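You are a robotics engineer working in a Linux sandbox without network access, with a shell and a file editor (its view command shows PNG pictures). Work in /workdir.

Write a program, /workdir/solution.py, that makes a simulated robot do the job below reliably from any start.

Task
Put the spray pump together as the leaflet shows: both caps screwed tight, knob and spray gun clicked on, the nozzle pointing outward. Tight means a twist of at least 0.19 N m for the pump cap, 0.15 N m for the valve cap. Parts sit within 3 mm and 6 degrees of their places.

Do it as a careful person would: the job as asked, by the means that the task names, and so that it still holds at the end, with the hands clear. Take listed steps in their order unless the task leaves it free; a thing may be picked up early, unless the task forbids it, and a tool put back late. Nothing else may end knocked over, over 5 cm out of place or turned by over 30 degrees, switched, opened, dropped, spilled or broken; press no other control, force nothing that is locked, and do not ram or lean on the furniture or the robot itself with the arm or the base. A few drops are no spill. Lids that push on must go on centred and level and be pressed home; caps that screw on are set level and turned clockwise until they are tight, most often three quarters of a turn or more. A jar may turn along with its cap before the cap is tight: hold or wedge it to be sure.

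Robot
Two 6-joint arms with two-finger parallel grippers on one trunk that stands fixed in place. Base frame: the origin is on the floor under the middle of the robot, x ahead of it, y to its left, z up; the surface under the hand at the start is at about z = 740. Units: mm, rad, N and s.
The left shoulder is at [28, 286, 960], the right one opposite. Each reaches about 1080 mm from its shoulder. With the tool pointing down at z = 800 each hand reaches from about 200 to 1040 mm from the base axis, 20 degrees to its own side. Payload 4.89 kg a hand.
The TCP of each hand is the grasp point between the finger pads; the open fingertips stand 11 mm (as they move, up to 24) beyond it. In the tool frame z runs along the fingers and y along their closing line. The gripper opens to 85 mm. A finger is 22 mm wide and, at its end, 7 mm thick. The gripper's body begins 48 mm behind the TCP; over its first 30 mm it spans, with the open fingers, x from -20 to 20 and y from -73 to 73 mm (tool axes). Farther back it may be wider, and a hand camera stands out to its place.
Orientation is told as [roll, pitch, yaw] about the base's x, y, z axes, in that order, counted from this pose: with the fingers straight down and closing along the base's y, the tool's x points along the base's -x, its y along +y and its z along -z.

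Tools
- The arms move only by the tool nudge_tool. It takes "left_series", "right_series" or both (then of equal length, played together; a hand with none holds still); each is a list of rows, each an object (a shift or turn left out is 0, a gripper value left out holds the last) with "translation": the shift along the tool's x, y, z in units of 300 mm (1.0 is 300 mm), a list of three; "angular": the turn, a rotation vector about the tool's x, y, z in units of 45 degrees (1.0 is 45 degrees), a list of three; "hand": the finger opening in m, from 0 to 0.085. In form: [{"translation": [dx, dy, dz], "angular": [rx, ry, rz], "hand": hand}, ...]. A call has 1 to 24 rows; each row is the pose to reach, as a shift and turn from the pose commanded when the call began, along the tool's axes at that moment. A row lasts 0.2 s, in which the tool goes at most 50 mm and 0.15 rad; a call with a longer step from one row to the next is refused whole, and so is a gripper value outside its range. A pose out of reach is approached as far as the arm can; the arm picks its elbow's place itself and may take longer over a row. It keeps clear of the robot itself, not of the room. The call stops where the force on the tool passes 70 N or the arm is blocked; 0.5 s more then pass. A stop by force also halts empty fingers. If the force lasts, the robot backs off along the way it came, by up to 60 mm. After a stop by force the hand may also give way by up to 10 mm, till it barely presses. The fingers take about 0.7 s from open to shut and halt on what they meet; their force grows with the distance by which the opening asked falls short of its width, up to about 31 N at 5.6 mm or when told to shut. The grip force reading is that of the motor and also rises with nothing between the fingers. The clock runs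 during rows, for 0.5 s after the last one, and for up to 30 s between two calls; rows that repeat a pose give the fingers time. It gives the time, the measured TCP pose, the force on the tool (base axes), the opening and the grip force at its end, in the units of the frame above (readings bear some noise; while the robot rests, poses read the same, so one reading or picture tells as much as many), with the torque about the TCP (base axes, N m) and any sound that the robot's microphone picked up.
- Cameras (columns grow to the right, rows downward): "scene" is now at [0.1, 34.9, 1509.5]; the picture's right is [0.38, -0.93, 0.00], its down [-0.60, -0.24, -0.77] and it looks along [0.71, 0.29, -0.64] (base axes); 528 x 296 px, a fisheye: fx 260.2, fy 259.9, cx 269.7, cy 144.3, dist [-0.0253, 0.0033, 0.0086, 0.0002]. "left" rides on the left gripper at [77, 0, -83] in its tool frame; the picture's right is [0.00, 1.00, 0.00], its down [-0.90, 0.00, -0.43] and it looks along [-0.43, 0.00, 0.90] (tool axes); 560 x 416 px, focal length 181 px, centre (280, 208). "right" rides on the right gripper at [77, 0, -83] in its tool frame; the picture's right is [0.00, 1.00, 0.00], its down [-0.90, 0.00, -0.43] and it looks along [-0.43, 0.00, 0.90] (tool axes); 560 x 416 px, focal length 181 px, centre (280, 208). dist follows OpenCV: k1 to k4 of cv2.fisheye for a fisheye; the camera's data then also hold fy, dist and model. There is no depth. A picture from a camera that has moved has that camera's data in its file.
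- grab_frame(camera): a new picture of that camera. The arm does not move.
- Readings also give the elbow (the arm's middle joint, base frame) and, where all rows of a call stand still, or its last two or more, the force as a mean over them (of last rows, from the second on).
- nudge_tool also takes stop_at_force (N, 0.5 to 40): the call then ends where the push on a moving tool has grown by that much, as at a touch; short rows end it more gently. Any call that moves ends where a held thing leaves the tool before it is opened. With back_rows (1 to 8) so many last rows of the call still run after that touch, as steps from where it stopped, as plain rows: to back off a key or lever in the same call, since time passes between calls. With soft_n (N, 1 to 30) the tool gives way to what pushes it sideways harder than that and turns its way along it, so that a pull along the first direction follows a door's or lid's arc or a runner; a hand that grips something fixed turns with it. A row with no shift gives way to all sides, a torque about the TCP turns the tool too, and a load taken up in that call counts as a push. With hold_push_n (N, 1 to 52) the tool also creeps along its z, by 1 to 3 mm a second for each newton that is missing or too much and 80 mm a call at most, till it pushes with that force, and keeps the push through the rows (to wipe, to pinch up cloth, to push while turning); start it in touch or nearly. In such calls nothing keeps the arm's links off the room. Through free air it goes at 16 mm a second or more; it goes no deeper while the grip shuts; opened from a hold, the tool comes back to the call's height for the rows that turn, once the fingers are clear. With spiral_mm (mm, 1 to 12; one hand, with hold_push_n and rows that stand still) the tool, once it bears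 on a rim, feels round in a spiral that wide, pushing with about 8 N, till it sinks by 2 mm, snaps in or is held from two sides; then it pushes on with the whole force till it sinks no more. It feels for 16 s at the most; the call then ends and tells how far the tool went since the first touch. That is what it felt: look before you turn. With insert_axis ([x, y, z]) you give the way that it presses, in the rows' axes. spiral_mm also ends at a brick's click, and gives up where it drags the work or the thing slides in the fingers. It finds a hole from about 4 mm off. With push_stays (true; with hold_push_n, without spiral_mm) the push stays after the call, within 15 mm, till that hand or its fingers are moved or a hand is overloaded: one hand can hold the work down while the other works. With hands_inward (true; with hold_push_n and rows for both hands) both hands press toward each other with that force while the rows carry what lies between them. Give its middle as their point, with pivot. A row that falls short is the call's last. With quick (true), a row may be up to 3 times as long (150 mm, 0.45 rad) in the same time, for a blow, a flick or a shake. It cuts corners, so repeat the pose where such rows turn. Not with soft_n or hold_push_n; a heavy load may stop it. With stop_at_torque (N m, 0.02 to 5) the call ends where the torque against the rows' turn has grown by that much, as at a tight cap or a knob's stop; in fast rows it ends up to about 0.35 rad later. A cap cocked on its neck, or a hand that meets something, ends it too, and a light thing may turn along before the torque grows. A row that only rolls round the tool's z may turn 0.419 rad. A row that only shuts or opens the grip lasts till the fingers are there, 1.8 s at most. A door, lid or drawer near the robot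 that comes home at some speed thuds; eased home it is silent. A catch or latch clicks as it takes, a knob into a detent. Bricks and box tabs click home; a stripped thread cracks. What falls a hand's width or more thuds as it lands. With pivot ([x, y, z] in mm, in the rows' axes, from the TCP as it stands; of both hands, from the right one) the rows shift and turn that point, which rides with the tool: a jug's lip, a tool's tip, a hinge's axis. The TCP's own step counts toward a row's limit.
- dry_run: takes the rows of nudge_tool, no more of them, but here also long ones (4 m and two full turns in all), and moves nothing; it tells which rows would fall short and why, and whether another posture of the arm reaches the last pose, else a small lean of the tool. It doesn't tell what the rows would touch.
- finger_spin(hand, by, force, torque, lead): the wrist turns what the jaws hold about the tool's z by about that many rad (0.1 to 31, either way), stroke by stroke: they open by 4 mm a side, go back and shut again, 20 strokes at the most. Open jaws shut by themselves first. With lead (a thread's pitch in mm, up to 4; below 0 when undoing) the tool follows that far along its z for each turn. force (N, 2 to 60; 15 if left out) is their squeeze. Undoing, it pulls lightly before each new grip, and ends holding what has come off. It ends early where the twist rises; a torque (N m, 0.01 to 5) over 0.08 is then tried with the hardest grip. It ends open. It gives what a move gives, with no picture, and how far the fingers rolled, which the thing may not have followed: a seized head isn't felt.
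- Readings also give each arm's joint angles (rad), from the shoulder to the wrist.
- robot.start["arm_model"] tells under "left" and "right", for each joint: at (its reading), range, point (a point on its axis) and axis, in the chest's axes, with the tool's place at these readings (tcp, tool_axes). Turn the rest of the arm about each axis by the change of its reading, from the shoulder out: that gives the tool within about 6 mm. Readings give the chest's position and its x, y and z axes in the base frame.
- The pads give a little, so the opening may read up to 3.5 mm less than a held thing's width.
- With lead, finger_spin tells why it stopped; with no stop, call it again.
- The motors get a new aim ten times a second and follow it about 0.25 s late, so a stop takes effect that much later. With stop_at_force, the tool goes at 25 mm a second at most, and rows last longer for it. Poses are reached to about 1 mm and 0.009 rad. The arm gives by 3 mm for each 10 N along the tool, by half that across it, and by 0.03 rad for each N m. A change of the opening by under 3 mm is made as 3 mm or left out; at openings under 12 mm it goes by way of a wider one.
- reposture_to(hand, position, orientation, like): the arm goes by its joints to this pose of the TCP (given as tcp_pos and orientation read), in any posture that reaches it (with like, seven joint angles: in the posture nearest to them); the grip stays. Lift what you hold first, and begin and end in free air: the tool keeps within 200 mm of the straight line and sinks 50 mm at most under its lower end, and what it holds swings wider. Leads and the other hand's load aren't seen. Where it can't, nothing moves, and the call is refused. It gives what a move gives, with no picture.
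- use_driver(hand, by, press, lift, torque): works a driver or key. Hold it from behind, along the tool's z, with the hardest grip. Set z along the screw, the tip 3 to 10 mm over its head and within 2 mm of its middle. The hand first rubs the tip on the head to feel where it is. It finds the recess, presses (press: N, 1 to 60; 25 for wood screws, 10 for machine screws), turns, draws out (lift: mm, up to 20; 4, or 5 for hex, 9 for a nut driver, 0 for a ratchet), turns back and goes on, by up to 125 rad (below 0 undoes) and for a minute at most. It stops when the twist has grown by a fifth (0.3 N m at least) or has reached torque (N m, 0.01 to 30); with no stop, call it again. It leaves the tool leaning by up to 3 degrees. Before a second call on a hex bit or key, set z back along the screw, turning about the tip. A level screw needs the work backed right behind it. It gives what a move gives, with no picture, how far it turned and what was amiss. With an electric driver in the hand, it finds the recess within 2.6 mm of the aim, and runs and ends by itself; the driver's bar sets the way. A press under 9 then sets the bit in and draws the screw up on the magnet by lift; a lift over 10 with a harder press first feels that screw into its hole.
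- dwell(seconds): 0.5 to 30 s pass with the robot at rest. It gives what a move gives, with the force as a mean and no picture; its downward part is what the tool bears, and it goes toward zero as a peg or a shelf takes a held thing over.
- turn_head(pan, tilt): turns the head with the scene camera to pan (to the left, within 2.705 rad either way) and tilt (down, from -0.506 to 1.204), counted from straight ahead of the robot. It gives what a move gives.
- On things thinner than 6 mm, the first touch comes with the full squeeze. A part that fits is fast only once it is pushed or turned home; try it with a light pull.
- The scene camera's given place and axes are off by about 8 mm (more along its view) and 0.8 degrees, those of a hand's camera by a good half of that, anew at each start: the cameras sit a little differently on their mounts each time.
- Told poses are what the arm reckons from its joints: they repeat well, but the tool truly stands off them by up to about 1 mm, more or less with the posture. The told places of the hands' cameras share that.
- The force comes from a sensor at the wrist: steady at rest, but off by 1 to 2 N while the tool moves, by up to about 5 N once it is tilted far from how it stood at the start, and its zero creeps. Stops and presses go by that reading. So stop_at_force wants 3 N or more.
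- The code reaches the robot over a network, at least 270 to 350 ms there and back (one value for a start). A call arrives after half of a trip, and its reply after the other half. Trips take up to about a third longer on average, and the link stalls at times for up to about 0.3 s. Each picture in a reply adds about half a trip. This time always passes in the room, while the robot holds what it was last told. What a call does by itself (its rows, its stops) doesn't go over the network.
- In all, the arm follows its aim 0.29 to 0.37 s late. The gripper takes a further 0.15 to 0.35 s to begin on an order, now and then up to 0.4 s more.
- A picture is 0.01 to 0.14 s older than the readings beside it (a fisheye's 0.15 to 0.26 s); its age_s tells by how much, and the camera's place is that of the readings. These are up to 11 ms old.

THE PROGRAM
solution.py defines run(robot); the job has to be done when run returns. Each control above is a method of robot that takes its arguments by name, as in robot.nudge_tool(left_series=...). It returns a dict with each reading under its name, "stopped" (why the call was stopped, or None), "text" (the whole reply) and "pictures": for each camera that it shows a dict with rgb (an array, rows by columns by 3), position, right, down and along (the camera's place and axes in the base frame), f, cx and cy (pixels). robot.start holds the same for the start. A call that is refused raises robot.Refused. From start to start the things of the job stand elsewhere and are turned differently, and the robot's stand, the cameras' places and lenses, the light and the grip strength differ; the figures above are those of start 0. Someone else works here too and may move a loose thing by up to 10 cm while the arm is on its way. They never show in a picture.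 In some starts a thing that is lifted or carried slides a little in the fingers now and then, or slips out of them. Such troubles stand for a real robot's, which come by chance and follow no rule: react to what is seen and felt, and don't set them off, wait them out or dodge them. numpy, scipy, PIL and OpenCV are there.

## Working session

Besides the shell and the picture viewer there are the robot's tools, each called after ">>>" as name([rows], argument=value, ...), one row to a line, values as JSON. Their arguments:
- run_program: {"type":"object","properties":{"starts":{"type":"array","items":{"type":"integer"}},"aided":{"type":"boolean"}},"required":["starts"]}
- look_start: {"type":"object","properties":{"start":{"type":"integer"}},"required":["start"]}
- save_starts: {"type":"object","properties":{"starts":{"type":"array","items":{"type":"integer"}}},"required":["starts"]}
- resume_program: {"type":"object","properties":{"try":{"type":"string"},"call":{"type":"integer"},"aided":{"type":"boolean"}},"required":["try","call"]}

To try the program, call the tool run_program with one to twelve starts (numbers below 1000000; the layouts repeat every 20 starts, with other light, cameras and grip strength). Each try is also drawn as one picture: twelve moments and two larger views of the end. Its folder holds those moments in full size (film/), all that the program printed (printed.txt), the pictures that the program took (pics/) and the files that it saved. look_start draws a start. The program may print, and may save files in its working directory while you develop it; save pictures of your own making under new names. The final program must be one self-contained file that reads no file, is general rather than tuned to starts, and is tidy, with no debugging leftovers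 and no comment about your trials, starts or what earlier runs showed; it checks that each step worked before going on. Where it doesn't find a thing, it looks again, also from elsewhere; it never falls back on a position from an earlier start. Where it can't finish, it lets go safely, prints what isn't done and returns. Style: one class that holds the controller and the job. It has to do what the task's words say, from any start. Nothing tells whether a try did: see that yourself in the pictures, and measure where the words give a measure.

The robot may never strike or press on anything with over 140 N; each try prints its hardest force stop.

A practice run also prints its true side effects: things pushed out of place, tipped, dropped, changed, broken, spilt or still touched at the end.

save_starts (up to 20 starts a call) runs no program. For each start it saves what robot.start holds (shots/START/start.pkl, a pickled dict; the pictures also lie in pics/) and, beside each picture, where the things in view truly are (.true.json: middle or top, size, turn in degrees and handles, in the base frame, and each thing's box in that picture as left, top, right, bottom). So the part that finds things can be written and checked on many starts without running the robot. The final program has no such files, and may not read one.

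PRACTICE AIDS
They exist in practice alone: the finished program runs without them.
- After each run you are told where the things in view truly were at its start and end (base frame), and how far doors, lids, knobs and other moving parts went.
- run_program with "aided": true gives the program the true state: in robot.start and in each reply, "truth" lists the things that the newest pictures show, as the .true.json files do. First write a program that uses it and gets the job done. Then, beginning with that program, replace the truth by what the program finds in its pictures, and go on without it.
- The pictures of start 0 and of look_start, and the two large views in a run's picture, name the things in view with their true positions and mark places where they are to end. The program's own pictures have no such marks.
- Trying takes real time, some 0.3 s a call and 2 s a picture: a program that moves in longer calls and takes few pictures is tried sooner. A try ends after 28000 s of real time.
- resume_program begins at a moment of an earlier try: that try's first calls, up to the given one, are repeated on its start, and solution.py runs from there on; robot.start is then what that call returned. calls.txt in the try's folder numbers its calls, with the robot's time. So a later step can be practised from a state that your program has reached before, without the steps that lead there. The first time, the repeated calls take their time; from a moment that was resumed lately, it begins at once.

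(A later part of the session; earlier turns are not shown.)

```bash
cd /workdir && cat src/40_parts.py src/50_motion.py
```

```text
    # ---------------------------------------------------------------- finding the parts

    def balance_white(self, views):
        spots = self.place(self.tank, [(x, y, TANK_HEIGHT) for x in (-34, 34) for y in (-55, -35, 35, 55)])
        samples = []
        for view in views:
            pixels = self.project(view, spots)
            seen = self.in_picture(view, pixels) & np.isinf(self.obstruction(view, self.rays(view, pixels), tank=False))
            samples.append(self.sample(cv2.blur(view.rgb, (5, 5)), pixels[None])[0][seen])
        self.white[views[0].hand] = np.log(np.mean(np.vstack(samples), 0) + 6)

    def coarse_rays(self, view):
        """Rays through the middles of the picture's 2 x 2 blocks, and the shape of that grid."""
        pixels = np.moveaxis(np.mgrid[:view.rgb.shape[0]:2, :view.rgb.shape[1]:2][::-1], 0, -1) + 0.5
        return self.rays(view, pixels.reshape(-1, 2)), pixels.shape[:2]

    def shades(self, view):
        """How much each pixel looks like each material, from 0 to 1."""
        if view.shades is None:
            log = np.log(cv2.GaussianBlur(view.rgb, (0, 0), 0.7) + 6) - self.white[view.hand]
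            redness, yellowness, light = log[..., 0] - log[..., 1], log[..., 1] - log[..., 2], log.mean(2)
            pixels = np.moveaxis(np.mgrid[:light.shape[0], :light.shape[1]][::-1], 0, -1)
            ground = self.local(self.tank, self.on_plane(view, pixels, self.tank[2, 3]))[..., :2]
            on_board = ((ground > BOARD[0] + 6) & (ground < BOARD[1] - 6)).all(-1)

            def ramp(value, low, high):
                return np.clip((value - low) / (high - low), 0, 1).astype(np.float32)

            warmth = redness + yellowness
            cool = ramp(warmth, 0.25, 0.12)
            neutral = np.where(on_board, cool, ramp(cv2.blur(warmth, (3, 3)), 0.04, 0))
            dark = np.maximum(cool * ramp(light, -0.55, -0.85), ramp(light, -1.7, -2.1))
            golden = ramp(redness, 0.8, 0.6)
            view.shades = {"red": ramp(redness, 0.4, 0.7), "yellow": golden * ramp(yellowness, 0.35, 0.55),
                           "brass": golden * ramp(yellowness, 0.2, 0.4), "white": neutral * ramp(light, -1.4, -0.9),
                           "grey": np.maximum(neutral, dark), "blue": ramp(warmth, -0.1, -0.35)}
        return view.shades

    def likeness(self, view, solids, others, slack=0, shades=None):
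        """How well the colours of solids fill their outline and end there, at the best shift within slack pixels."""
        shades, eye = shades or self.shades(view), view.camera[:3, 3]
        rims = self.project(view, self.skin(solids, 200))
        low, high = np.maximum(rims.min(0) - 7, -60), np.minimum(rims.max(0) + 7, np.add(view.rgb.shape[1::-1], 60))
        if (high - low).min() < 12:
            return Record(score=0.0, shift=np.zeros(2), weight=0.0, share=0.0)
        step = max(1.0, np.sqrt(np.prod(high - low) / 1600))
        (columns, rows), spare = ((high - low) / step).astype(int) + 1, int(np.ceil(slack / step))
        window = low + step * np.moveaxis(np.mgrid[-spare:rows + spare, -spare:columns + spare][::-1], 0, -1)
        pixels = window[spare:spare + rows, spare:spare + columns]
        rays = self.rays(view, pixels.reshape(-1, 2))
        depth, material = (a.reshape(rows, columns) for a in self.cast(solids, eye, rays))
        cover = np.where(self.in_picture(view, pixels, 0), self.obstruction(view, rays, others).reshape(rows, -1), 0)
        body = np.isfinite(depth)
        seen = body & (cover > depth) & (material != "any")
        if seen.sum() < 8:
            return Record(score=0.0, shift=np.zeros(2), weight=0.0, share=0.0)
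        gaps = {m: cv2.distanceTransform(np.uint8(material != m), cv2.DIST_L2, 3) * step for m in set(material[seen])}
        gap = cv2.distanceTransform(np.uint8(~body), cv2.DIST_L2, 3) * step
        ground = self.local(self.tank, self.on_plane(view, pixels, self.tank[2, 3]))[..., :2]
        on_table = ((ground > BOARD[0] - (45, 120)) & (ground < BOARD[1] + (45, 120))).all(-1)
        ring = (gap > 1.6) & (gap < 3.6 + step) & np.isinf(cover) & on_table
        total = 0
        for m, to_material in gaps.items():
            kernel = (seen & (material == m)) / seen.sum() - (ring & (to_material <= gap)) / (ring.sum() + 10)
            total += cv2.matchTemplate(self.sample(shades[m], window), np.float32(kernel), cv2.TM_CCORR)
        _, score, _, best = cv2.minMaxLoc(total)
        share = seen.sum() / body.sum()
        return Record(score=score, shift=(np.array(best) - spare) * step, share=share,
                      weight=share * np.sqrt(seen.sum()) * step)

    def agreement(self, name, pose, views, others, slack=1):
        """Mean likeness over views, and the largest share of the part that one of them shows."""
        found = [self.likeness(view, self.solids(name, pose), others, slack) for view in views]
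        return (sum(f.score * f.weight for f in found) / (sum(f.weight for f in found) + 0.5),
                max(f.share for f in found))

    def surroundings(self, name=None):
        """Everything of known place but the named part."""
        return (self.fixtures(HOLDERS, self.tank) + self.fixed_solids(self.tank)
                + [s for n, pose in self.loose.items() if n != name for s in self.solids(n, pose)])

    def seat(self, name):
        """Where a part belongs; the spray gun's nozzle points away from the pump."""
        part = PARTS[name]
        return self.tank @ self.frame((*NECKS[part.neck], part.seat), self.turn(Z, -90))

    def ground(self, points):
        """Height of the table or the board under points."""
        xy = self.local(self.tank, points)[..., :2]
        return self.tank[2, 3] - BOARD_THICKNESS * ~((xy > BOARD[0]) & (xy < BOARD[1])).all(-1)

    def rest_on_ray(self, name, rotation, view, pixel, level):
        """A part so turned, with its middle seen at a pixel, at rest on the ground (level 0) or on the tank."""
        skin = (self.skin(self.solids(name, np.eye(4)), 8) - PARTS[name].length / 2 * Z) @ rotation.T
        height = self.tank[2, 3] + level - skin[:, 2].min()
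        for _ in range(0 if level else 2):
            height = (self.ground(self.on_plane(view, pixel, height) + skin) - skin[:, 2]).max()
        return self.frame(self.on_plane(view, pixel, height) - rotation[:, 2] * PARTS[name].length / 2, rotation)

    def middle(self, name, pose):
        return self.place(pose, PARTS[name].length / 2 * Z)

    def attitudes(self, name):
        """Batches of rotations in which a part may rest, the likeliest first."""
        def batch(tilts, step, spin=0):
            return [self.turn(Z, heading) @ self.turn(X, tilt) @ self.turn(Z, spin)
                    for tilt in tilts for heading in range(0, 360, step)]

        if name == "spray gun":
            return [batch([90], 15, -12) + batch([90], 15, 192), batch([0], 15)]
        lying = batch([PARTS[name].lying], 15 if PARTS[name].length < 99 else 8)
        return [batch([0, 180], 360), lying, batch([15, 30], 45) + batch([60, 120, 155], 30)]

    def blobs(self, name, view, others):
        """Patches of a part's colours that nothing known explains, and the shades with known things blanked."""
        rays, grid = self.coarse_rays(view)
        eye, size = view.camera[:3, 3], view.rgb.shape[1::-1]

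        def clear_of(distances):
            return 1 - cv2.dilate(cv2.resize(np.float32(np.isfinite(distances).reshape(grid)), size), np.ones((3, 3)))

        free = clear_of(self.obstruction(view, rays, others, tank=False))
        off_tank = clear_of(self.cast_boxes(self.tank, self.tank_boxes(5) + self.block_boxes(), eye, rays))
        shades = {m: shade * free * (off_tank if m in ("white", "grey", "brass") else 1)
                  for m, shade in self.shades(view).items()}
        own = np.max([shades[m] for m in PARTS[name].colours], 0)
        patches = cv2.morphologyEx(np.uint8(own > 0.5), cv2.MORPH_CLOSE, np.ones((3, 3)))
        _, _, stats, centres = cv2.connectedComponentsWithStats(patches)
        found = []
        for (_, _, width, height, count), pixel in zip(stats[1:], centres[1:]):
            spot = self.on_plane(view, pixel, self.tank[2, 3] + min(PARTS[name].length / 2, 30))
            ratio = count * (np.linalg.norm(spot - eye) / view.f) ** 2 / PARTS[name].area
            xy = self.local(self.tank, spot)[:2]
            if 0.12 < ratio < 8 and count > 8 and ((xy > SEARCH_AREA[0]) & (xy < SEARCH_AREA[1])).all():
                found.append(Record(view=view, shades=shades, pixel=pixel, slack=min(max(width, height) / 2, 45) + 3,
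                                    rank=abs(np.log(ratio)) + np.linalg.norm(spot - eye) / 300))
        return found

    def search(self, name, views, thorough, last=None):
        """The pose in which a part best explains the views, with its merit; last is where it was before."""
        part, others = PARTS[name], self.surroundings(name)
        guesses = [] if last is None else [last, self.flipped(name, last)]
        if hasattr(part, "holder"):
            guesses.append(self.tank @ self.frame((*HOLDERS[part.holder], 0)))
        if name == self.next_part():
            guesses.append(self.shifted(self.seat(name), (part.touch - part.seat) * Z * (name != "gasket")))
        best, blobs = Record(pose=None, merit=0.0), None
        for rotations in [None] + self.attitudes(name)[:None if thorough else 1]:
            if rotations:
                if blobs is None:
                    blobs = sorted((b for v in views for b in self.blobs(name, v, others)), key=lambda b: b.rank)[:8]
                guesses = [pose for blob in blobs for pose in self.guesses(name, blob, rotations, others)]
            guesses.sort(key=lambda p: self.oddness(name, p) - self.agreement(name, p, views, others, 2)[0])
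            for pose in guesses[:4]:
                found = self.refine(name, pose, views, others)
                best = found if found.merit > best.merit + 0.01 else best
            if best.merit > SURE:
                break
        return best

    def flipped(self, name, pose):
        """A pose turned end for end."""
        return self.swung(pose, self.turn(X if abs(pose[2, 2]) > 0.8 else Z, 180), self.middle(name, pose))

    def oddness(self, name, pose):
        """How unlikely it is, from 0 to 1, that a part has come to rest in a pose."""
        points = self.skin(self.solids(name, pose), 6)
        xy = self.local(self.tank, self.middle(name, pose))[:2]
        if not ((xy > SEARCH_AREA[0]) & (xy < SEARCH_AREA[1])).all():
            return 1.0
        inside = np.zeros(len(points), bool)
        for other in set(self.loose) - self.doubtful - {name}:
            for corners, _, frame in self.solids(other, self.loose[other]):
                x, y, z = self.local(frame, points).T
                inside |= (np.hypot(x, y) < corners[:, 0].max()) & (z > corners[:, 1].min()) & (z < corners[:, 1].max())
        if inside.mean() > 0.2:
            return 1.0
        missed = 0.08 * sum(n == name and np.linalg.norm(spot - self.middle(name, pose)) < 25 for n, spot in self.misses)
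        tilt = self.angle(pose[:3, 2], Z)
        if tilt < 3 or tilt > 177 or abs(tilt - PARTS[name].lying) < 7:
            return missed + (0.0 if tilt < 3 or name == "spray gun" else 0.05)
        propped = np.ptp(self.ground(points)) > 0 or cKDTree(self.scenery(name)).query(points)[0].min() < 5
        return missed + (0.1 if propped else 0.3)

    def guesses(self, name, blob, rotations, others):
        """The few poses among the rotations that best explain one blob."""
        view, rated = blob.view, []
        over = self.local(self.tank, self.on_plane(view, blob.pixel, self.tank[2, 3] + NECK_HEIGHT))[:2]
        for level, rotation in product((0, TANK_HEIGHT, NECK_HEIGHT) if (abs(over) < TANK_HALF).all() else (0,), rotations):
            pose = self.rest_on_ray(name, rotation, view, blob.pixel, level)
            found = self.likeness(view, self.solids(name, pose), others, blob.slack, blob.shades)
            rated.append((found.score * min(found.share / 0.4, 1), rotation, blob.pixel + found.shift, level))
        poses = []
        for score, rotation, pixel, level in sorted(rated, key=lambda r: -r[0])[:3]:
            if score > 0.3:
                pose = self.rest_on_ray(name, rotation, view, pixel, level)
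                pixel = pixel + self.likeness(view, self.solids(name, pose), others, 5).shift
                poses.append(self.rest_on_ray(name, rotation, view, pixel, level))
        return poses

    def refine(self, name, pose, views, others):
        """Fits a resting part to the edges in the views, and rates the result by edges and colours."""
        shown = sorted(((self.likeness(v, self.solids(name, pose), others), v) for v in views), key=lambda s: -s[0].weight)
        views = [view for seen, view in shown[:3] if seen.share > 0.15]
        if not views:
            return Record(pose=pose, merit=0.0, colour=0.0, support=0.0)
        axis = pose[:3, 2]
        across = X if abs(axis[2]) > 0.99 else self.unit(np.cross(Z, axis))
        if abs(axis[2]) > 0.998:
            sway = 1.5 if name == "suction tube" else 0
            spread = (8, 8, 0.3, sway, sway, 10)
        elif abs(axis[2]) < 0.2:
            spread = (8, 8, 1, 2, 8, 10)
        else:
            spread = (8, 8, 3, 8, 8, 10)
        pose, support = self.fit(lambda p: self.solids(name, p), pose, views, spread,
                                 np.array([across, np.cross(Z, across), Z]).T, self.middle(name, pose), others)
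        colour, share = self.agreement(name, pose, views, others, 0)
        merit = np.sqrt(max(colour, 0) * support) * min(share / 0.7, 1) - self.oddness(name, pose)
        return Record(pose=pose, merit=merit, colour=colour, support=support)

    def next_part(self):
        return next((name for name in PARTS if name not in self.fitted), None)

    def has_left(self, name, views):
        """Whether views from near by show that a part is no longer where it was."""
        pose, others = self.loose[name], self.surroundings(name)
        views = [view for view in views if np.linalg.norm((pose - view.tool)[:2, 3]) < 230]
        if not views:
            return False
        score, share = self.agreement(name, pose, views, others, 3)
        if share < 0.5 or score > 0.4:
            return False
        found = self.refine(name, pose, views, others)
        return found.colour < 0.15 or found.support < 0.5 or np.linalg.norm((found.pose - pose)[:3, 3]) > 6

    def review(self, views, wanted):
        """Checks the remembered places of parts against new views, and looks for those that are missing."""
        names = [n for n in SEARCH_ORDER if n not in self.fitted and not (self.held and self.held.name == n)]
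        gone = {name for name in names if self.is_known(name) and self.has_left(name, views)}
        last = {name: self.loose.pop(name) for name in names if name in gone or name in self.doubtful}
        for least in (SURE, FOUND):
            for name in (n for n in names if n not in self.loose):
                found = self.search(name, views, least == FOUND and (name in wanted or name in gone), last.get(name))
                if found.merit > least:
                    self.loose[name] = found.pose
                    self.doubtful.discard(name)
        for name in set(last) - set(self.loose):
            self.loose[name] = last[name]
            self.doubtful.add(name)

    def survey(self, wanted, views=()):
        """Looks over the board from more and more places until the wanted parts are found."""
        views = list(views)
        for spots in SURVEY_SPOTS:
            for hand in sorted(HANDS, key=lambda h: h != self.active_hand()):
                self.park(OTHER[hand])
                for x, y in spots:
                    self.travel(hand, self.upright_tool(self.place(self.tank, (x, y * SIDE[hand], 250))), 85)
                    views.append(self.look(hand))
            self.review(views, wanted)
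            if all(self.is_known(name) for name in wanted):
                return
            views = []

    def is_known(self, name):
        return name in self.loose and name not in self.doubtful

    def distrust(self, name):
        """Has a part looked for again, with less faith in the place where it was thought to be."""
        self.doubtful.add(name)
        self.misses.append((name, self.middle(name, self.loose[name])))

    # ---------------------------------------------------------------- moving

    def call(self, control, **arguments):
        reply = getattr(self.robot, control)(**arguments)
        self.readings.update(reply)
        self.tool = {hand: self.read_tool(hand) for hand in HANDS}
        self.clicked |= any(line.startswith("heard") and ("snap" in line or "click" in line)
                            for line in reply["text"].splitlines())
        return reply

    def read_tool(self, hand):
        axes = Rotation.from_euler("xyz", self.readings[f"{hand}_orientation"]).as_matrix()
        return self.frame(self.readings[f"{hand}_tcp_pos"], axes @ FINGERS_DOWN)

    def opening(self, hand):
        return self.readings[f"{hand}_grip_width"]

    def nudge(self, hand, rows, **options):
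        return self.call("nudge_tool", **{f"{hand}_series": rows}, **options)

    def set_opening(self, hand, opening):
        self.nudge(hand, [{"hand": min(opening, 85) / 1000}])

    def arm(self, hand, tool):
        """The arm's posture at a tool pose: the tool's lean (a rotation vector) and yaw, the wrist's twist,
        the middles of the wrist's three housings, and whether the arm reaches that far."""
        axis = tool[:3, 2]
        lean = self.unit(np.cross(-Z, axis)) * self.angle(-Z, axis)
        upright = self.turn(-lean, 1) @ tool[:3, :3]
        shoulder, wrist = np.array([60, 420 * SIDE[hand], 960]), tool[:3, 3] - 242 * axis
        x, y, _ = wrist - shoulder
        pan = np.degrees(np.arctan2(y, x) + SIDE[hand] * np.arcsin(min(134 / np.hypot(x, y), 1)))
        twist = (np.degrees(np.arctan2(-upright[0, 1], upright[1, 1])) - pan + 180) % 360 - 180
        normal = self.turn(Z, pan) @ Y
        housing = wrist + 100 * self.unit(np.cross(normal, axis))
        forearm = housing + 127 * SIDE[hand] * normal
        return Record(lean=lean, yaw=pan + twist, twist=twist, housings=np.array([wrist, housing, forearm]),
                      reaches=170 < np.linalg.norm(forearm - shoulder) < 795 and abs(twist) < 160)

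    def path(self, hand, start, goal, stride, swing=7.5):
        """Poses along a straight move; the wrist turns the way that keeps it within its range."""
        a, b = self.arm(hand, start), self.arm(hand, goal)
        turning = np.hypot(np.linalg.norm(b.lean - a.lean), b.yaw - a.yaw) * (1 + np.linalg.norm([a.lean, b.lean]) / 400)
        count = int(max(np.linalg.norm((goal - start)[:3, 3]) / stride, turning / swing)) + 1
        return [self.frame(start[:3, 3] + u * (goal - start)[:3, 3],
                           self.turn(a.lean + u * (b.lean - a.lean), 1) @ self.turn(Z, a.yaw + u * (b.yaw - a.yaw))
                           @ FINGERS_DOWN) for u in np.r_[np.arange(1, count), count - 0.3, count] / count]

    def move(self, hand, goal, stride=45, opening=None, rest=0, **options):
        """Moves in a straight line and tells why it stopped short, if it did."""
        start = self.tool[hand]
        poses = self.path(hand, start, goal, stride) + [goal] * rest
        for leg in np.array_split(np.array(poses), (len(poses) - 1) // 23 + 1):
            steps = np.linalg.inv(start) @ leg
            rows = [{"translation": (step[:3, 3] / 300).tolist(),
                     "angular": (Rotation.from_matrix(step[:3, :3]).as_rotvec(degrees=True) / 45).tolist()}
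                    for step in steps]
            if opening is not None and abs(min(opening, 85) - self.opening(hand)) > 1:
                rows[0]["hand"] = min(opening, 85) / 1000
            stopped, start = self.nudge(hand, rows, **options)["stopped"], leg[-1]
            self.check_held()
            if stopped:
                return stopped
        return None

    def go(self, hand, goal, opening=None, stride=45):
        """A move through free air that has to arrive."""
        for _ in range(3):
            stopped = self.move(hand, goal, stride, opening)
            if stopped and "held thing" not in stopped:
                break
            error = np.linalg.inv(goal) @ self.tool[hand]
            if np.linalg.norm(error[:3, 3]) < 4 and Rotation.from_matrix(error[:3, :3]).magnitude() < 0.04:
                return
        raise RuntimeError(f"the {hand} hand did not get where it was sent")

    def feel(self, hand, goal, force=5, stride=5):
        """A slow move that ends at a touch; tells whether there was one."""
        stopped = self.move(hand, goal, stride, stop_at_force=force)
        if stopped and "held thing" in stopped:
            stopped = self.move(hand, goal, stride, stop_at_force=force)
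        return bool(stopped)

    def aim(self, hand, goal, point):
        """Brings a point that rides with the tool (given in its axes) exactly to where the goal has it."""
        for _ in range(3):
            self.move(hand, goal, 12, rest=2)
            if np.linalg.norm((self.place(goal, point) - self.place(self.tool[hand], point))[:2]) < 0.35:
                return

    def press(self, hand, force, **options):
        """Pushes straight down with a force, then takes the load off; returns the tool's pose under load."""
        self.nudge(hand, [{}] * 4, hold_push_n=force, insert_axis=(-self.tool[hand][2, :3]).tolist(), **options)
        self.check_held()
        loaded, push = self.tool[hand], self.readings[f"{hand}_wrist_force"][2]
        self.move(hand, self.shifted(loaded, 0.48 * max(push - 2, 0) * Z), 6)
        return loaded

    def feel_height(self, hand, spot, opening, yaw):
        """The height of a level face near a spot, felt with the fingertips."""
        self.go(hand, self.upright_tool(spot + (self.fingertip(opening) + 30) * Z, yaw), opening)
        self.go(hand, self.upright_tool(spot + (self.fingertip(opening) + 10) * Z, yaw), opening, 12)
        if not self.feel(hand, self.shifted(self.tool[hand], -22 * Z), 4, 2.5):
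            raise RuntimeError("the fingertips met nothing")
        return self.tool[hand][2, 3] - self.fingertip(self.opening(hand))

    def check_held(self):
        if self.held and self.opening(self.held.hand) < 2.5:
            self.loose[self.held.name] = self.fallen_pose()
            self.doubtful.add(self.held.name)
            self.held = None
            raise RuntimeError("it slipped out of the fingers")

    def fallen_pose(self):
        x, y, _ = self.place(self.tool[self.held.hand], self.held.pose[:3, 3])
        return self.frame((x, y, self.tank[2, 3]))

    # ---------------------------------------------------------------- keeping clear

    def scenery(self, name=None):
        """Points on everything that stands on the board, the named part apart."""
        return np.vstack([self.box_skin(self.tank, self.tank_boxes(1) + self.block_boxes(), 6),
                          self.skin(self.surroundings(name), 5)])

    def obstacles(self, hand, name=None):
        """Points on everything that a hand may not touch: the scenery, the leaflet and the other hand."""
        y, z = np.mgrid[-330:331:15, -12:260:15].reshape(2, -1)
        leaflet = self.place(self.tank, np.c_[156 + z / 2, y, z])
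        other = self.box_skin(self.tool[OTHER[hand]], self.hand_boxes(self.opening(OTHER[hand])), 9)
        return np.vstack([self.scenery(name), leaflet, other])

    def gap(self, tool, boxes, points):
        """The least distance, up to 25, between boxes that ride with the tool and points."""
        points = self.local(tool, points)
        points = points[((points > boxes[:, 0].min(0) - 25) & (points < boxes[:, 1].max(0) + 25)).all(1)]
        outside = np.maximum(np.maximum(boxes[:, :1] - points, points - boxes[:, 1:]), 0)
        return float(np.sqrt((outside ** 2).sum(2).min(initial=625)))

    def clearance(self, hand, tool, boxes, points):
        """The room that is left around the hand and the wrist; below zero where the arm does not reach."""
        arm = self.arm(hand, tool)
        if not arm.reaches:
            return -1.0
        low = points[points[:, 2] < self.tank[2, 3] + 262]
        wrist = min(np.linalg.norm(low - housing, axis=1).min() for housing in arm.housings) - 62
        return min(self.gap(tool, boxes, points), wrist)

    def lowest(self, tool, boxes):
        """Height of the lowest corner of boxes that ride with the tool."""
        return tool[2, 3] + (boxes * tool[2, :3]).min(1).sum(1).min()

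    def bulk(self, hand, opening=None):
        """Boxes around the hand and what it carries."""
        boxes = np.vstack([self.hand_boxes(w) for w in {self.opening(hand), min(opening or self.opening(hand), 85)}])
        if self.held and self.held.hand == hand:
            skin = self.skin(self.solids(self.held.name, self.held.pose), 200)
            boxes = np.vstack([boxes, [(skin.min(0), skin.max(0))]])
        return boxes

    def raised(self, tool, boxes, height=CLEAR_HEIGHT):
        """A pose lifted, where needed, until its lowest point is that high over the board."""
        return self.shifted(tool, max(self.tank[2, 3] + height - self.lowest(tool, boxes), 0) * Z)

    def travel(self, hand, goal, opening=None):
        """Up, across over everything, and down."""
        boxes, points = self.bulk(hand, opening), self.obstacles(hand)
        start = self.tool[hand]
        for height in range(CLEAR_HEIGHT, 330, 15):
            up, over = self.raised(start, boxes, height), self.raised(goal, boxes, height)
            if all(self.gap(pose, boxes, points) > 12 and self.lowest(pose, boxes) > self.tank[2, 3] + CLEAR_HEIGHT - 8
                   for pose in self.path(hand, up, over, 20, 10)):
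                break
        if up[2, 3] > start[2, 3] + 3:
            self.go(hand, up, stride=30)
        if over[2, 3] > goal[2, 3] + 3:
            self.go(hand, over, opening)
        self.go(hand, goal, opening, 45 if over[2, 3] <= goal[2, 3] + 3 else 25)

    def parking(self, hand):
        return self.upright_tool(self.place(self.tank, (-40, 400 * SIDE[hand], 340)))

    def park(self, hand):
        if np.linalg.norm((self.tool[hand] - self.parking(hand))[:3, 3]) > 30:
            self.travel(hand, self.parking(hand), 85)

    def active_hand(self):
        return max(HANDS, key=lambda hand: np.linalg.norm((self.tool[hand] - self.parking(hand))[:3, 3]))
```

```bash
cd /workdir && cat src/60_grasp.py
```

```text
    # ---------------------------------------------------------------- grasping

    def grip(self, name, end, lean, spin, side=1, higher=0):
        """A grip on a part's top or foot, leaning from its axis about the closing line: the tool in the part's frame."""
        width, tips, offset = getattr(PARTS[name], end)
        rotation = self.turn(Z, spin) @ (FINGERS_DOWN if end == "top" else np.eye(3)) @ self.turn(Y, lean)
        bite = min(max(width / 2 - 2.5, 3), 12) if abs(lean) > 45 else 7
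        back = higher + bite * np.cos(np.radians(lean)) + 11 * abs(np.sin(np.radians(lean)))
        position = (tips + (back if end == "top" else -back)) * Z + rotation @ (0, side * offset, bite - self.fingertip(width))
        return Record(end=end, lean=lean, width=width, offset=side * offset, tool=self.frame(position, rotation))

    def approach_boxes(self, width, opening):
        """What the hand sweeps as it comes in along its axis and shuts."""
        boxes = np.vstack([self.hand_boxes(min(opening, 85)), self.hand_boxes(width)[:8]])
        boxes[:, 0, 2] = -290
        return boxes

    def fouls_nozzle(self, name, grip):
        return name == "spray gun" and self.gap(grip.tool, self.hand_boxes(grip.width + 18),
                                                self.skin(self.solids(name, np.eye(4))[1:], 4)) < 2

    def grasp_options(self, name, pose, fine):
        """Grips that come at a resting part from above, each with a measure of how awkward it is."""
        part = PARTS[name]
        level = pose[2, :3] if abs(pose[2, 2]) < 0.998 else pose[0, :3]
        spins = np.degrees(np.arctan2(level[1], level[0])) + np.arange(0, 360, 5 if fine else 15)
        leans = (0, 6, 12, 18, 25, 32) if fine else (0, 12, 25)
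        rises = {0, np.clip(part.length - part.top[1] - 7, 0, 9)} if fine else {0}
        ways = ([("top", lean, rise) for lean in {s * a for s in (1, -1) for a in leans} for rise in rises]
                + [("foot", s * a, 0) for s in (1, -1) for a in (90, 78, 65, 30)])
        for (end, lean, rise), spin, side in product(ways, spins, (1, -1) if name == "gasket" else (1,)):
            grip = self.grip(name, end, lean, spin, side, rise)
            tool = pose @ grip.tool
            tilt, skew = self.angle(-Z, tool[:3, 2]), abs(90 - self.angle(Z, tool[:3, 1]))
            if tilt < 36 and not self.fouls_nozzle(name, grip):
                slant = abs(lean) if end == "top" else 120 - abs(lean)
                yield 0.15 * tilt + 0.1 * skew + 0.2 * rise + 0.2 * slant, grip

    def plan_grasp(self, name, shunned):
        """The hand, grip and opening that leave the most room, with the least lean."""
        pose = self.loose[name]
        hand = "left" if self.local(self.tank, pose[:3, 3])[1] > 0 else "right"
        self.park(OTHER[hand])
        points = self.obstacles(hand, name)
        points = points[np.linalg.norm(points - pose[:3, 3], axis=1) < 450]
        best = Record(cost=np.inf, room=0)
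        for fine in (False, True):
            for effort, grip in sorted(self.grasp_options(name, pose, fine), key=lambda option: option[0]):
                tool = pose @ grip.tool
                effort += (0.012 * abs(self.arm(hand, tool).twist)
                           + 4 * sum(np.abs(tool[:3, :3] - old[:3, :3]).max() < 0.4 for old in shunned))
                tips = self.place(tool, list(product((-11, 11), (-grip.width / 2, grip.width / 2),
                                                     [self.fingertip(grip.width)])))
                sunk = (self.ground(tips) + 1.2 - tips[:, 2]).max()
                if sunk > 3 or effort - 20 > best.cost:
                    continue
                tool = self.shifted(tool, max(sunk, 0) * Z)
                for spare in (16,) if name == "gasket" else (20, 10):
                    boxes = self.approach_boxes(grip.width, grip.width + spare)
                    room = self.clearance(hand, tool, boxes, points)
                    for up in (30, 60, 90, 120) if room > 1 and self.angle(-Z, tool[:3, 2]) > 3 else ():
                        room = min(room, self.clearance(hand, self.shifted(tool, up * Z), boxes, points))
                    cost = effort + 3 * (spare == 10) - 0.5 * min(room, 10) - 3 * min(room, 5)
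                    if room > 1 and cost < best.cost:
                        best = Record(cost=cost, hand=hand, grip=grip, own=np.linalg.inv(pose) @ tool, room=room,
                                      opening=grip.width + spare, boxes=boxes)
            if best.room > 4:
                break
        if np.isinf(best.cost):
            self.distrust(name)
            raise RuntimeError("there is no room to grasp it")
        return best

    def stands_still(self, name, plan, views):
        """Looks again on the way to a part and sharpens its pose; false if the plan no longer holds."""
        before = self.loose[name]
        self.review(views[-1:], [name])
        if self.loose[name] is not before or not self.is_known(name):
            return False
        found = self.search(name, views, True, before)
        if found.merit < FOUND:
            self.distrust(name)
            return False
        self.loose[name] = found.pose
        change = np.linalg.inv(before) @ found.pose
        return (np.linalg.norm(change[:3, 3]) < 8 and Rotation.from_matrix(change[:3, :3]).magnitude() < 0.2
                and self.clearance(plan.hand, found.pose @ plan.own, plan.boxes, self.obstacles(plan.hand, name))
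                > min(plan.room, 4) - 1.5)

    def is_home(self, name, pose):
        """Whether a part sits in or on its neck, fastened or not."""
        own, part = np.linalg.inv(self.seat(name)) @ pose, PARTS[name]
        return np.hypot(*own[:2, 3]) < 3 and -2.5 < own[2, 3] < 2.5 + part.touch - part.seat and self.angle(own[:3, 2], Z) < 5

    def nozzle_error(self, name, pose):
        """Degrees by which the spray gun's nozzle is turned from pointing outward; zero for the round parts."""
        own = np.linalg.inv(self.seat(name)) @ pose
        return np.degrees(np.arctan2(own[1, 0], own[0, 0])) if name == "spray gun" else 0.0

    def pick(self, name):
        """Finds a part and grasps it; leaves it if it turns out to sit in its place and needs no push."""
        shunned = []
        for _ in range(2 * ATTEMPTS):
            if not self.is_known(name):
                self.recall(name)
            pose = self.loose[name]
            if self.is_home(name, pose) and (not hasattr(PARTS[name], "clicks")
                                             or self.clicked and abs(self.nozzle_error(name, pose)) < NOZZLE_SLACK):
                return
            plan = self.plan_grasp(name, shunned)
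            hand = plan.hand
            reach = self.local(plan.own, self.skin(self.solids(name, np.eye(4)), 200))[:, 2].min()
            back = self.frame((reach - self.fingertip(plan.opening) - 12) * Z)
            self.travel(hand, self.raised(pose @ plan.own @ back, plan.boxes, CLEAR_HEIGHT + 25), plan.opening)
            views = [self.look(hand)]
            if not self.stands_still(name, plan, views):
                continue
            self.go(hand, self.loose[name] @ plan.own @ back, plan.opening, 20)
            views.append(self.look(hand))
            if not self.stands_still(name, plan, views):
                continue
            goal = self.loose[name] @ plan.own
            self.move(hand, goal @ back, 12, rest=1)
            self.feel(hand, goal, 4)
            arrived = np.linalg.norm((self.tool[hand] - goal)[:3, 3]) < 2.5
            if arrived and not self.has_left(name, [self.look(hand)]):
                self.set_opening(hand, 0)
                if abs(self.opening(hand) - plan.grip.width) < 4:
                    return self.take(name, hand, plan.grip, self.loose.pop(name))
                self.set_opening(hand, plan.opening)
                self.distrust(name)
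            shunned.append(goal)
            self.go(hand, goal @ back, stride=12)
        raise RuntimeError("it could not be grasped")

    def recall(self, name):
        """Looks for a part around the place where it was last known, then everywhere."""
        views = []
        if name in self.loose:
            x, y, _ = self.local(self.tank, self.loose[name][:3, 3])
            hand = "left" if y > 0 else "right"
            self.park(OTHER[hand])
            for dx, dy in ((0, 50), (90, -30)):
                spot = (np.clip(x + dx, -110, 130), y + dy * SIDE[hand], 250)
                self.travel(hand, self.upright_tool(self.place(self.tank, spot)), 85)
                views.append(self.look(hand))
            self.review(views, [name])
        if not self.is_known(name):
            self.survey([name], views)
        if not self.is_known(name):
            self.misses.clear()
            raise RuntimeError("it was not found")

    def take(self, name, hand, grip, pose):
        """Notes a part as held: shutting has centred it between the pads and squared it to them."""
        own = np.linalg.inv(self.tool[hand]) @ pose
        pinch = self.place(own, (grip.tool @ self.frame((0, -grip.offset, self.fingertip(grip.width) - 7)))[2, 3] * Z)
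        squared = self.unit(own[:3, 2] * (1, 0, 1))
        own = self.swung(own, self.turn(self.unit(np.cross(own[:3, 2], squared)), self.angle(own[:3, 2], squared)), pinch)
        self.held = Record(name=name, hand=hand, end=grip.end, pose=self.shifted(own, (-grip.offset - pinch[1]) * Y))

    def measure_held(self, view):
        """Fits the held part's pose in the fingers, where it may have slid or swung; tells whether it has."""
        held, tool = self.held, view.tool
        pivot, pose = self.place(tool, (0, 0, self.fingertip(view.opening) - 7)), tool @ held.pose

        def fitted(start, spread):
            found, support = self.fit(lambda p: self.solids(held.name, p), start, [view], spread, tool[:3, :3], pivot)
            return Record(pose=found, merit=support + 0.4 * self.likeness(view, self.solids(held.name, found), ()).score)

        points, _, normals = self.contour(view, self.solids(held.name, pose))
        slides = np.array(list(product(np.arange(-9, 9.1, 1.5), np.arange(-9, 16, 1.5), np.arange(-30, 31, 2.5))))
        turns = Rotation.from_rotvec(slides[:, 2:] * tool[:3, 1], degrees=True).as_matrix()
        shifts = slides[:, :1] * tool[:3, 0] + slides[:, 1:2] * tool[:3, 2]
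        moved = (points[::2] - pivot) @ turns.transpose(0, 2, 1) + (pivot + shifts)[:, None]
        unlikely = 0.004 * np.abs(slides[:, 2]) + 0.004 * np.linalg.norm(shifts, axis=1)
        merit = self.edge_merit(view, self.project(view, moved), normals[::2]) - unlikely
        sway, spin = (6, 1) if held.end == "foot" else (2 if held.name == "gasket" else 0.6, 6)
        still = best = fitted(pose, (0.4, 0.7, 0.4, sway, 0.5, spin))
        for k in np.argsort(-merit)[:15:3]:
            trial = fitted(self.shifted(self.swung(pose, turns[k], pivot), shifts[k]), (2, 0.7, 2, sway, 0.7, spin))
            trial.merit -= 0.02 + unlikely[k]
            apart = self.project(view, self.place(trial.pose, self.local(still.pose, points))) - self.project(view, points)
            if trial.merit > best.merit and np.percentile(np.abs((apart * normals).sum(1)), 85) > 1.0:
                best = trial
        held.pose = np.linalg.inv(tool) @ best.pose
        return best is not still

    # ---------------------------------------------------------------- passing a part from hand to hand

    def plan_handover(self):
        """Where the hands meet, leaning toward each other, so that the free one can grip the part's top."""
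        name, giver = self.held.name, self.held.hand
        taker, own = OTHER[giver], np.linalg.inv(self.held.pose)
        giving = self.box_skin(own, self.hand_boxes(self.opening(giver)), 4)
        points = self.obstacles(giver)
        points = points[points[:, 2] < self.tank[2, 3] + 262]
        here = self.local(self.tank, self.tool[giver][:3, 3])
        spots = [self.place(self.tank, (-30, np.sign(here[1]) * y, z)) for z in (110, 150, 190) for y in (230, 290)]
        closing = np.degrees(np.arctan2(own[1, 1], own[0, 1])) - 90
        best = Record(cost=np.inf)
        for lean, spin, side, higher in product((0, -25, 25), closing + np.arange(0, 360, 15),
                                                (1, -1) if name == "gasket" else (1,), (0, 2, 4, 6, 9)):
            grip = self.grip(name, "top", lean, spin, side, higher)
            apart = self.angle(own[:3, 2], grip.tool[:3, 2])
            boxes = self.approach_boxes(grip.width, grip.width + 16)
            effort = 0.2 * abs(lean) + 0.6 * higher + 4 * abs(own[:3, 1] @ grip.tool[:3, 1]) + 0.1 * max(apart - 90, 0)
            if (effort > best.cost or apart > 135 or PARTS[name].top[1] + higher > PARTS[name].length - 4
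                    or self.fouls_nozzle(name, grip) or self.gap(grip.tool, boxes, giving) < 2.5):
                continue
            down, across = self.unit(own[:3, 2] + grip.tool[:3, 2]), self.unit(own[:3, 2] - grip.tool[:3, 2])
            for (rank, spot), azimuth in product(enumerate(spots), (0, 20, -20)):
                toward = self.turn(Z, azimuth) @ Y * -SIDE[giver]
                rotation = np.array([-Z, toward, np.cross(-Z, toward)]).T @ [down, across, np.cross(down, across)]
                pose = self.frame(spot - rotation @ own[:3, 3], rotation)
                twists = [abs(self.arm(h, pose @ t).twist) for h, t in ((giver, own), (taker, grip.tool))]
                cost = effort + 0.3 * rank + 0.03 * abs(azimuth) + 0.004 * sum(twists)
                if cost < best.cost and all(self.clearance(h, self.shifted(pose @ t, up * Z), b, points) > 20
                                            for h, t, b in ((giver, own, self.bulk(giver)), (taker, grip.tool, boxes))
                                            for up in (0, 50)):
                    best = Record(cost=cost, pose=pose, grip=grip)
        if np.isinf(best.cost):
            raise RuntimeError("the other hand has no room to take it")
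        return best

    def hand_over(self):
        """Passes a part that is held by its foot to the other hand, which grips its top."""
        name, giver = self.held.name, self.held.hand
        taker = OTHER[giver]
        for _ in range(3):
            plan = self.plan_handover()
            planned = self.held.pose
            self.travel(giver, plan.pose @ np.linalg.inv(planned))
            self.measure_held(self.look(giver))
            if np.linalg.norm(self.middle(name, self.held.pose) - self.middle(name, planned)) < 2:
                break
        grip, pose = plan.grip, self.tool[giver] @ self.held.pose
        back = self.frame((PARTS[name].top[1] - PARTS[name].length - 16) * Z)
        self.travel(taker, pose @ grip.tool @ back @ self.frame(-70 * Z), grip.width + 16)
        self.go(taker, pose @ grip.tool @ back, stride=15)
        view = self.look(taker)
        pose = self.fit(lambda p: self.solids(name, p), pose, [view], (1.5, 1.5, 1, 1.5, 1.5, 3), pose[:3, :3],
                        self.middle(name, pose), reaches=(5, 3, 2, 1.5, 1.2))[0]
        self.move(taker, pose @ grip.tool @ back, 12, rest=1)
        self.feel(taker, pose @ grip.tool, 4)
        if np.linalg.norm((self.tool[taker] - pose @ grip.tool)[:3, 3]) < 3:
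            self.set_opening(taker, 0)
        if abs(self.opening(taker) - grip.width) > 4:
            self.set_opening(taker, grip.width + 16)
            self.go(taker, self.tool[taker] @ back @ self.frame(-70 * Z), stride=15)
            raise RuntimeError("the other hand missed it")
        self.take(name, taker, grip, pose)
        self.set_opening(giver, self.opening(giver) + 16)
        self.go(giver, self.tool[giver] @ self.frame(-90 * Z), stride=15)
        self.park(giver)
```

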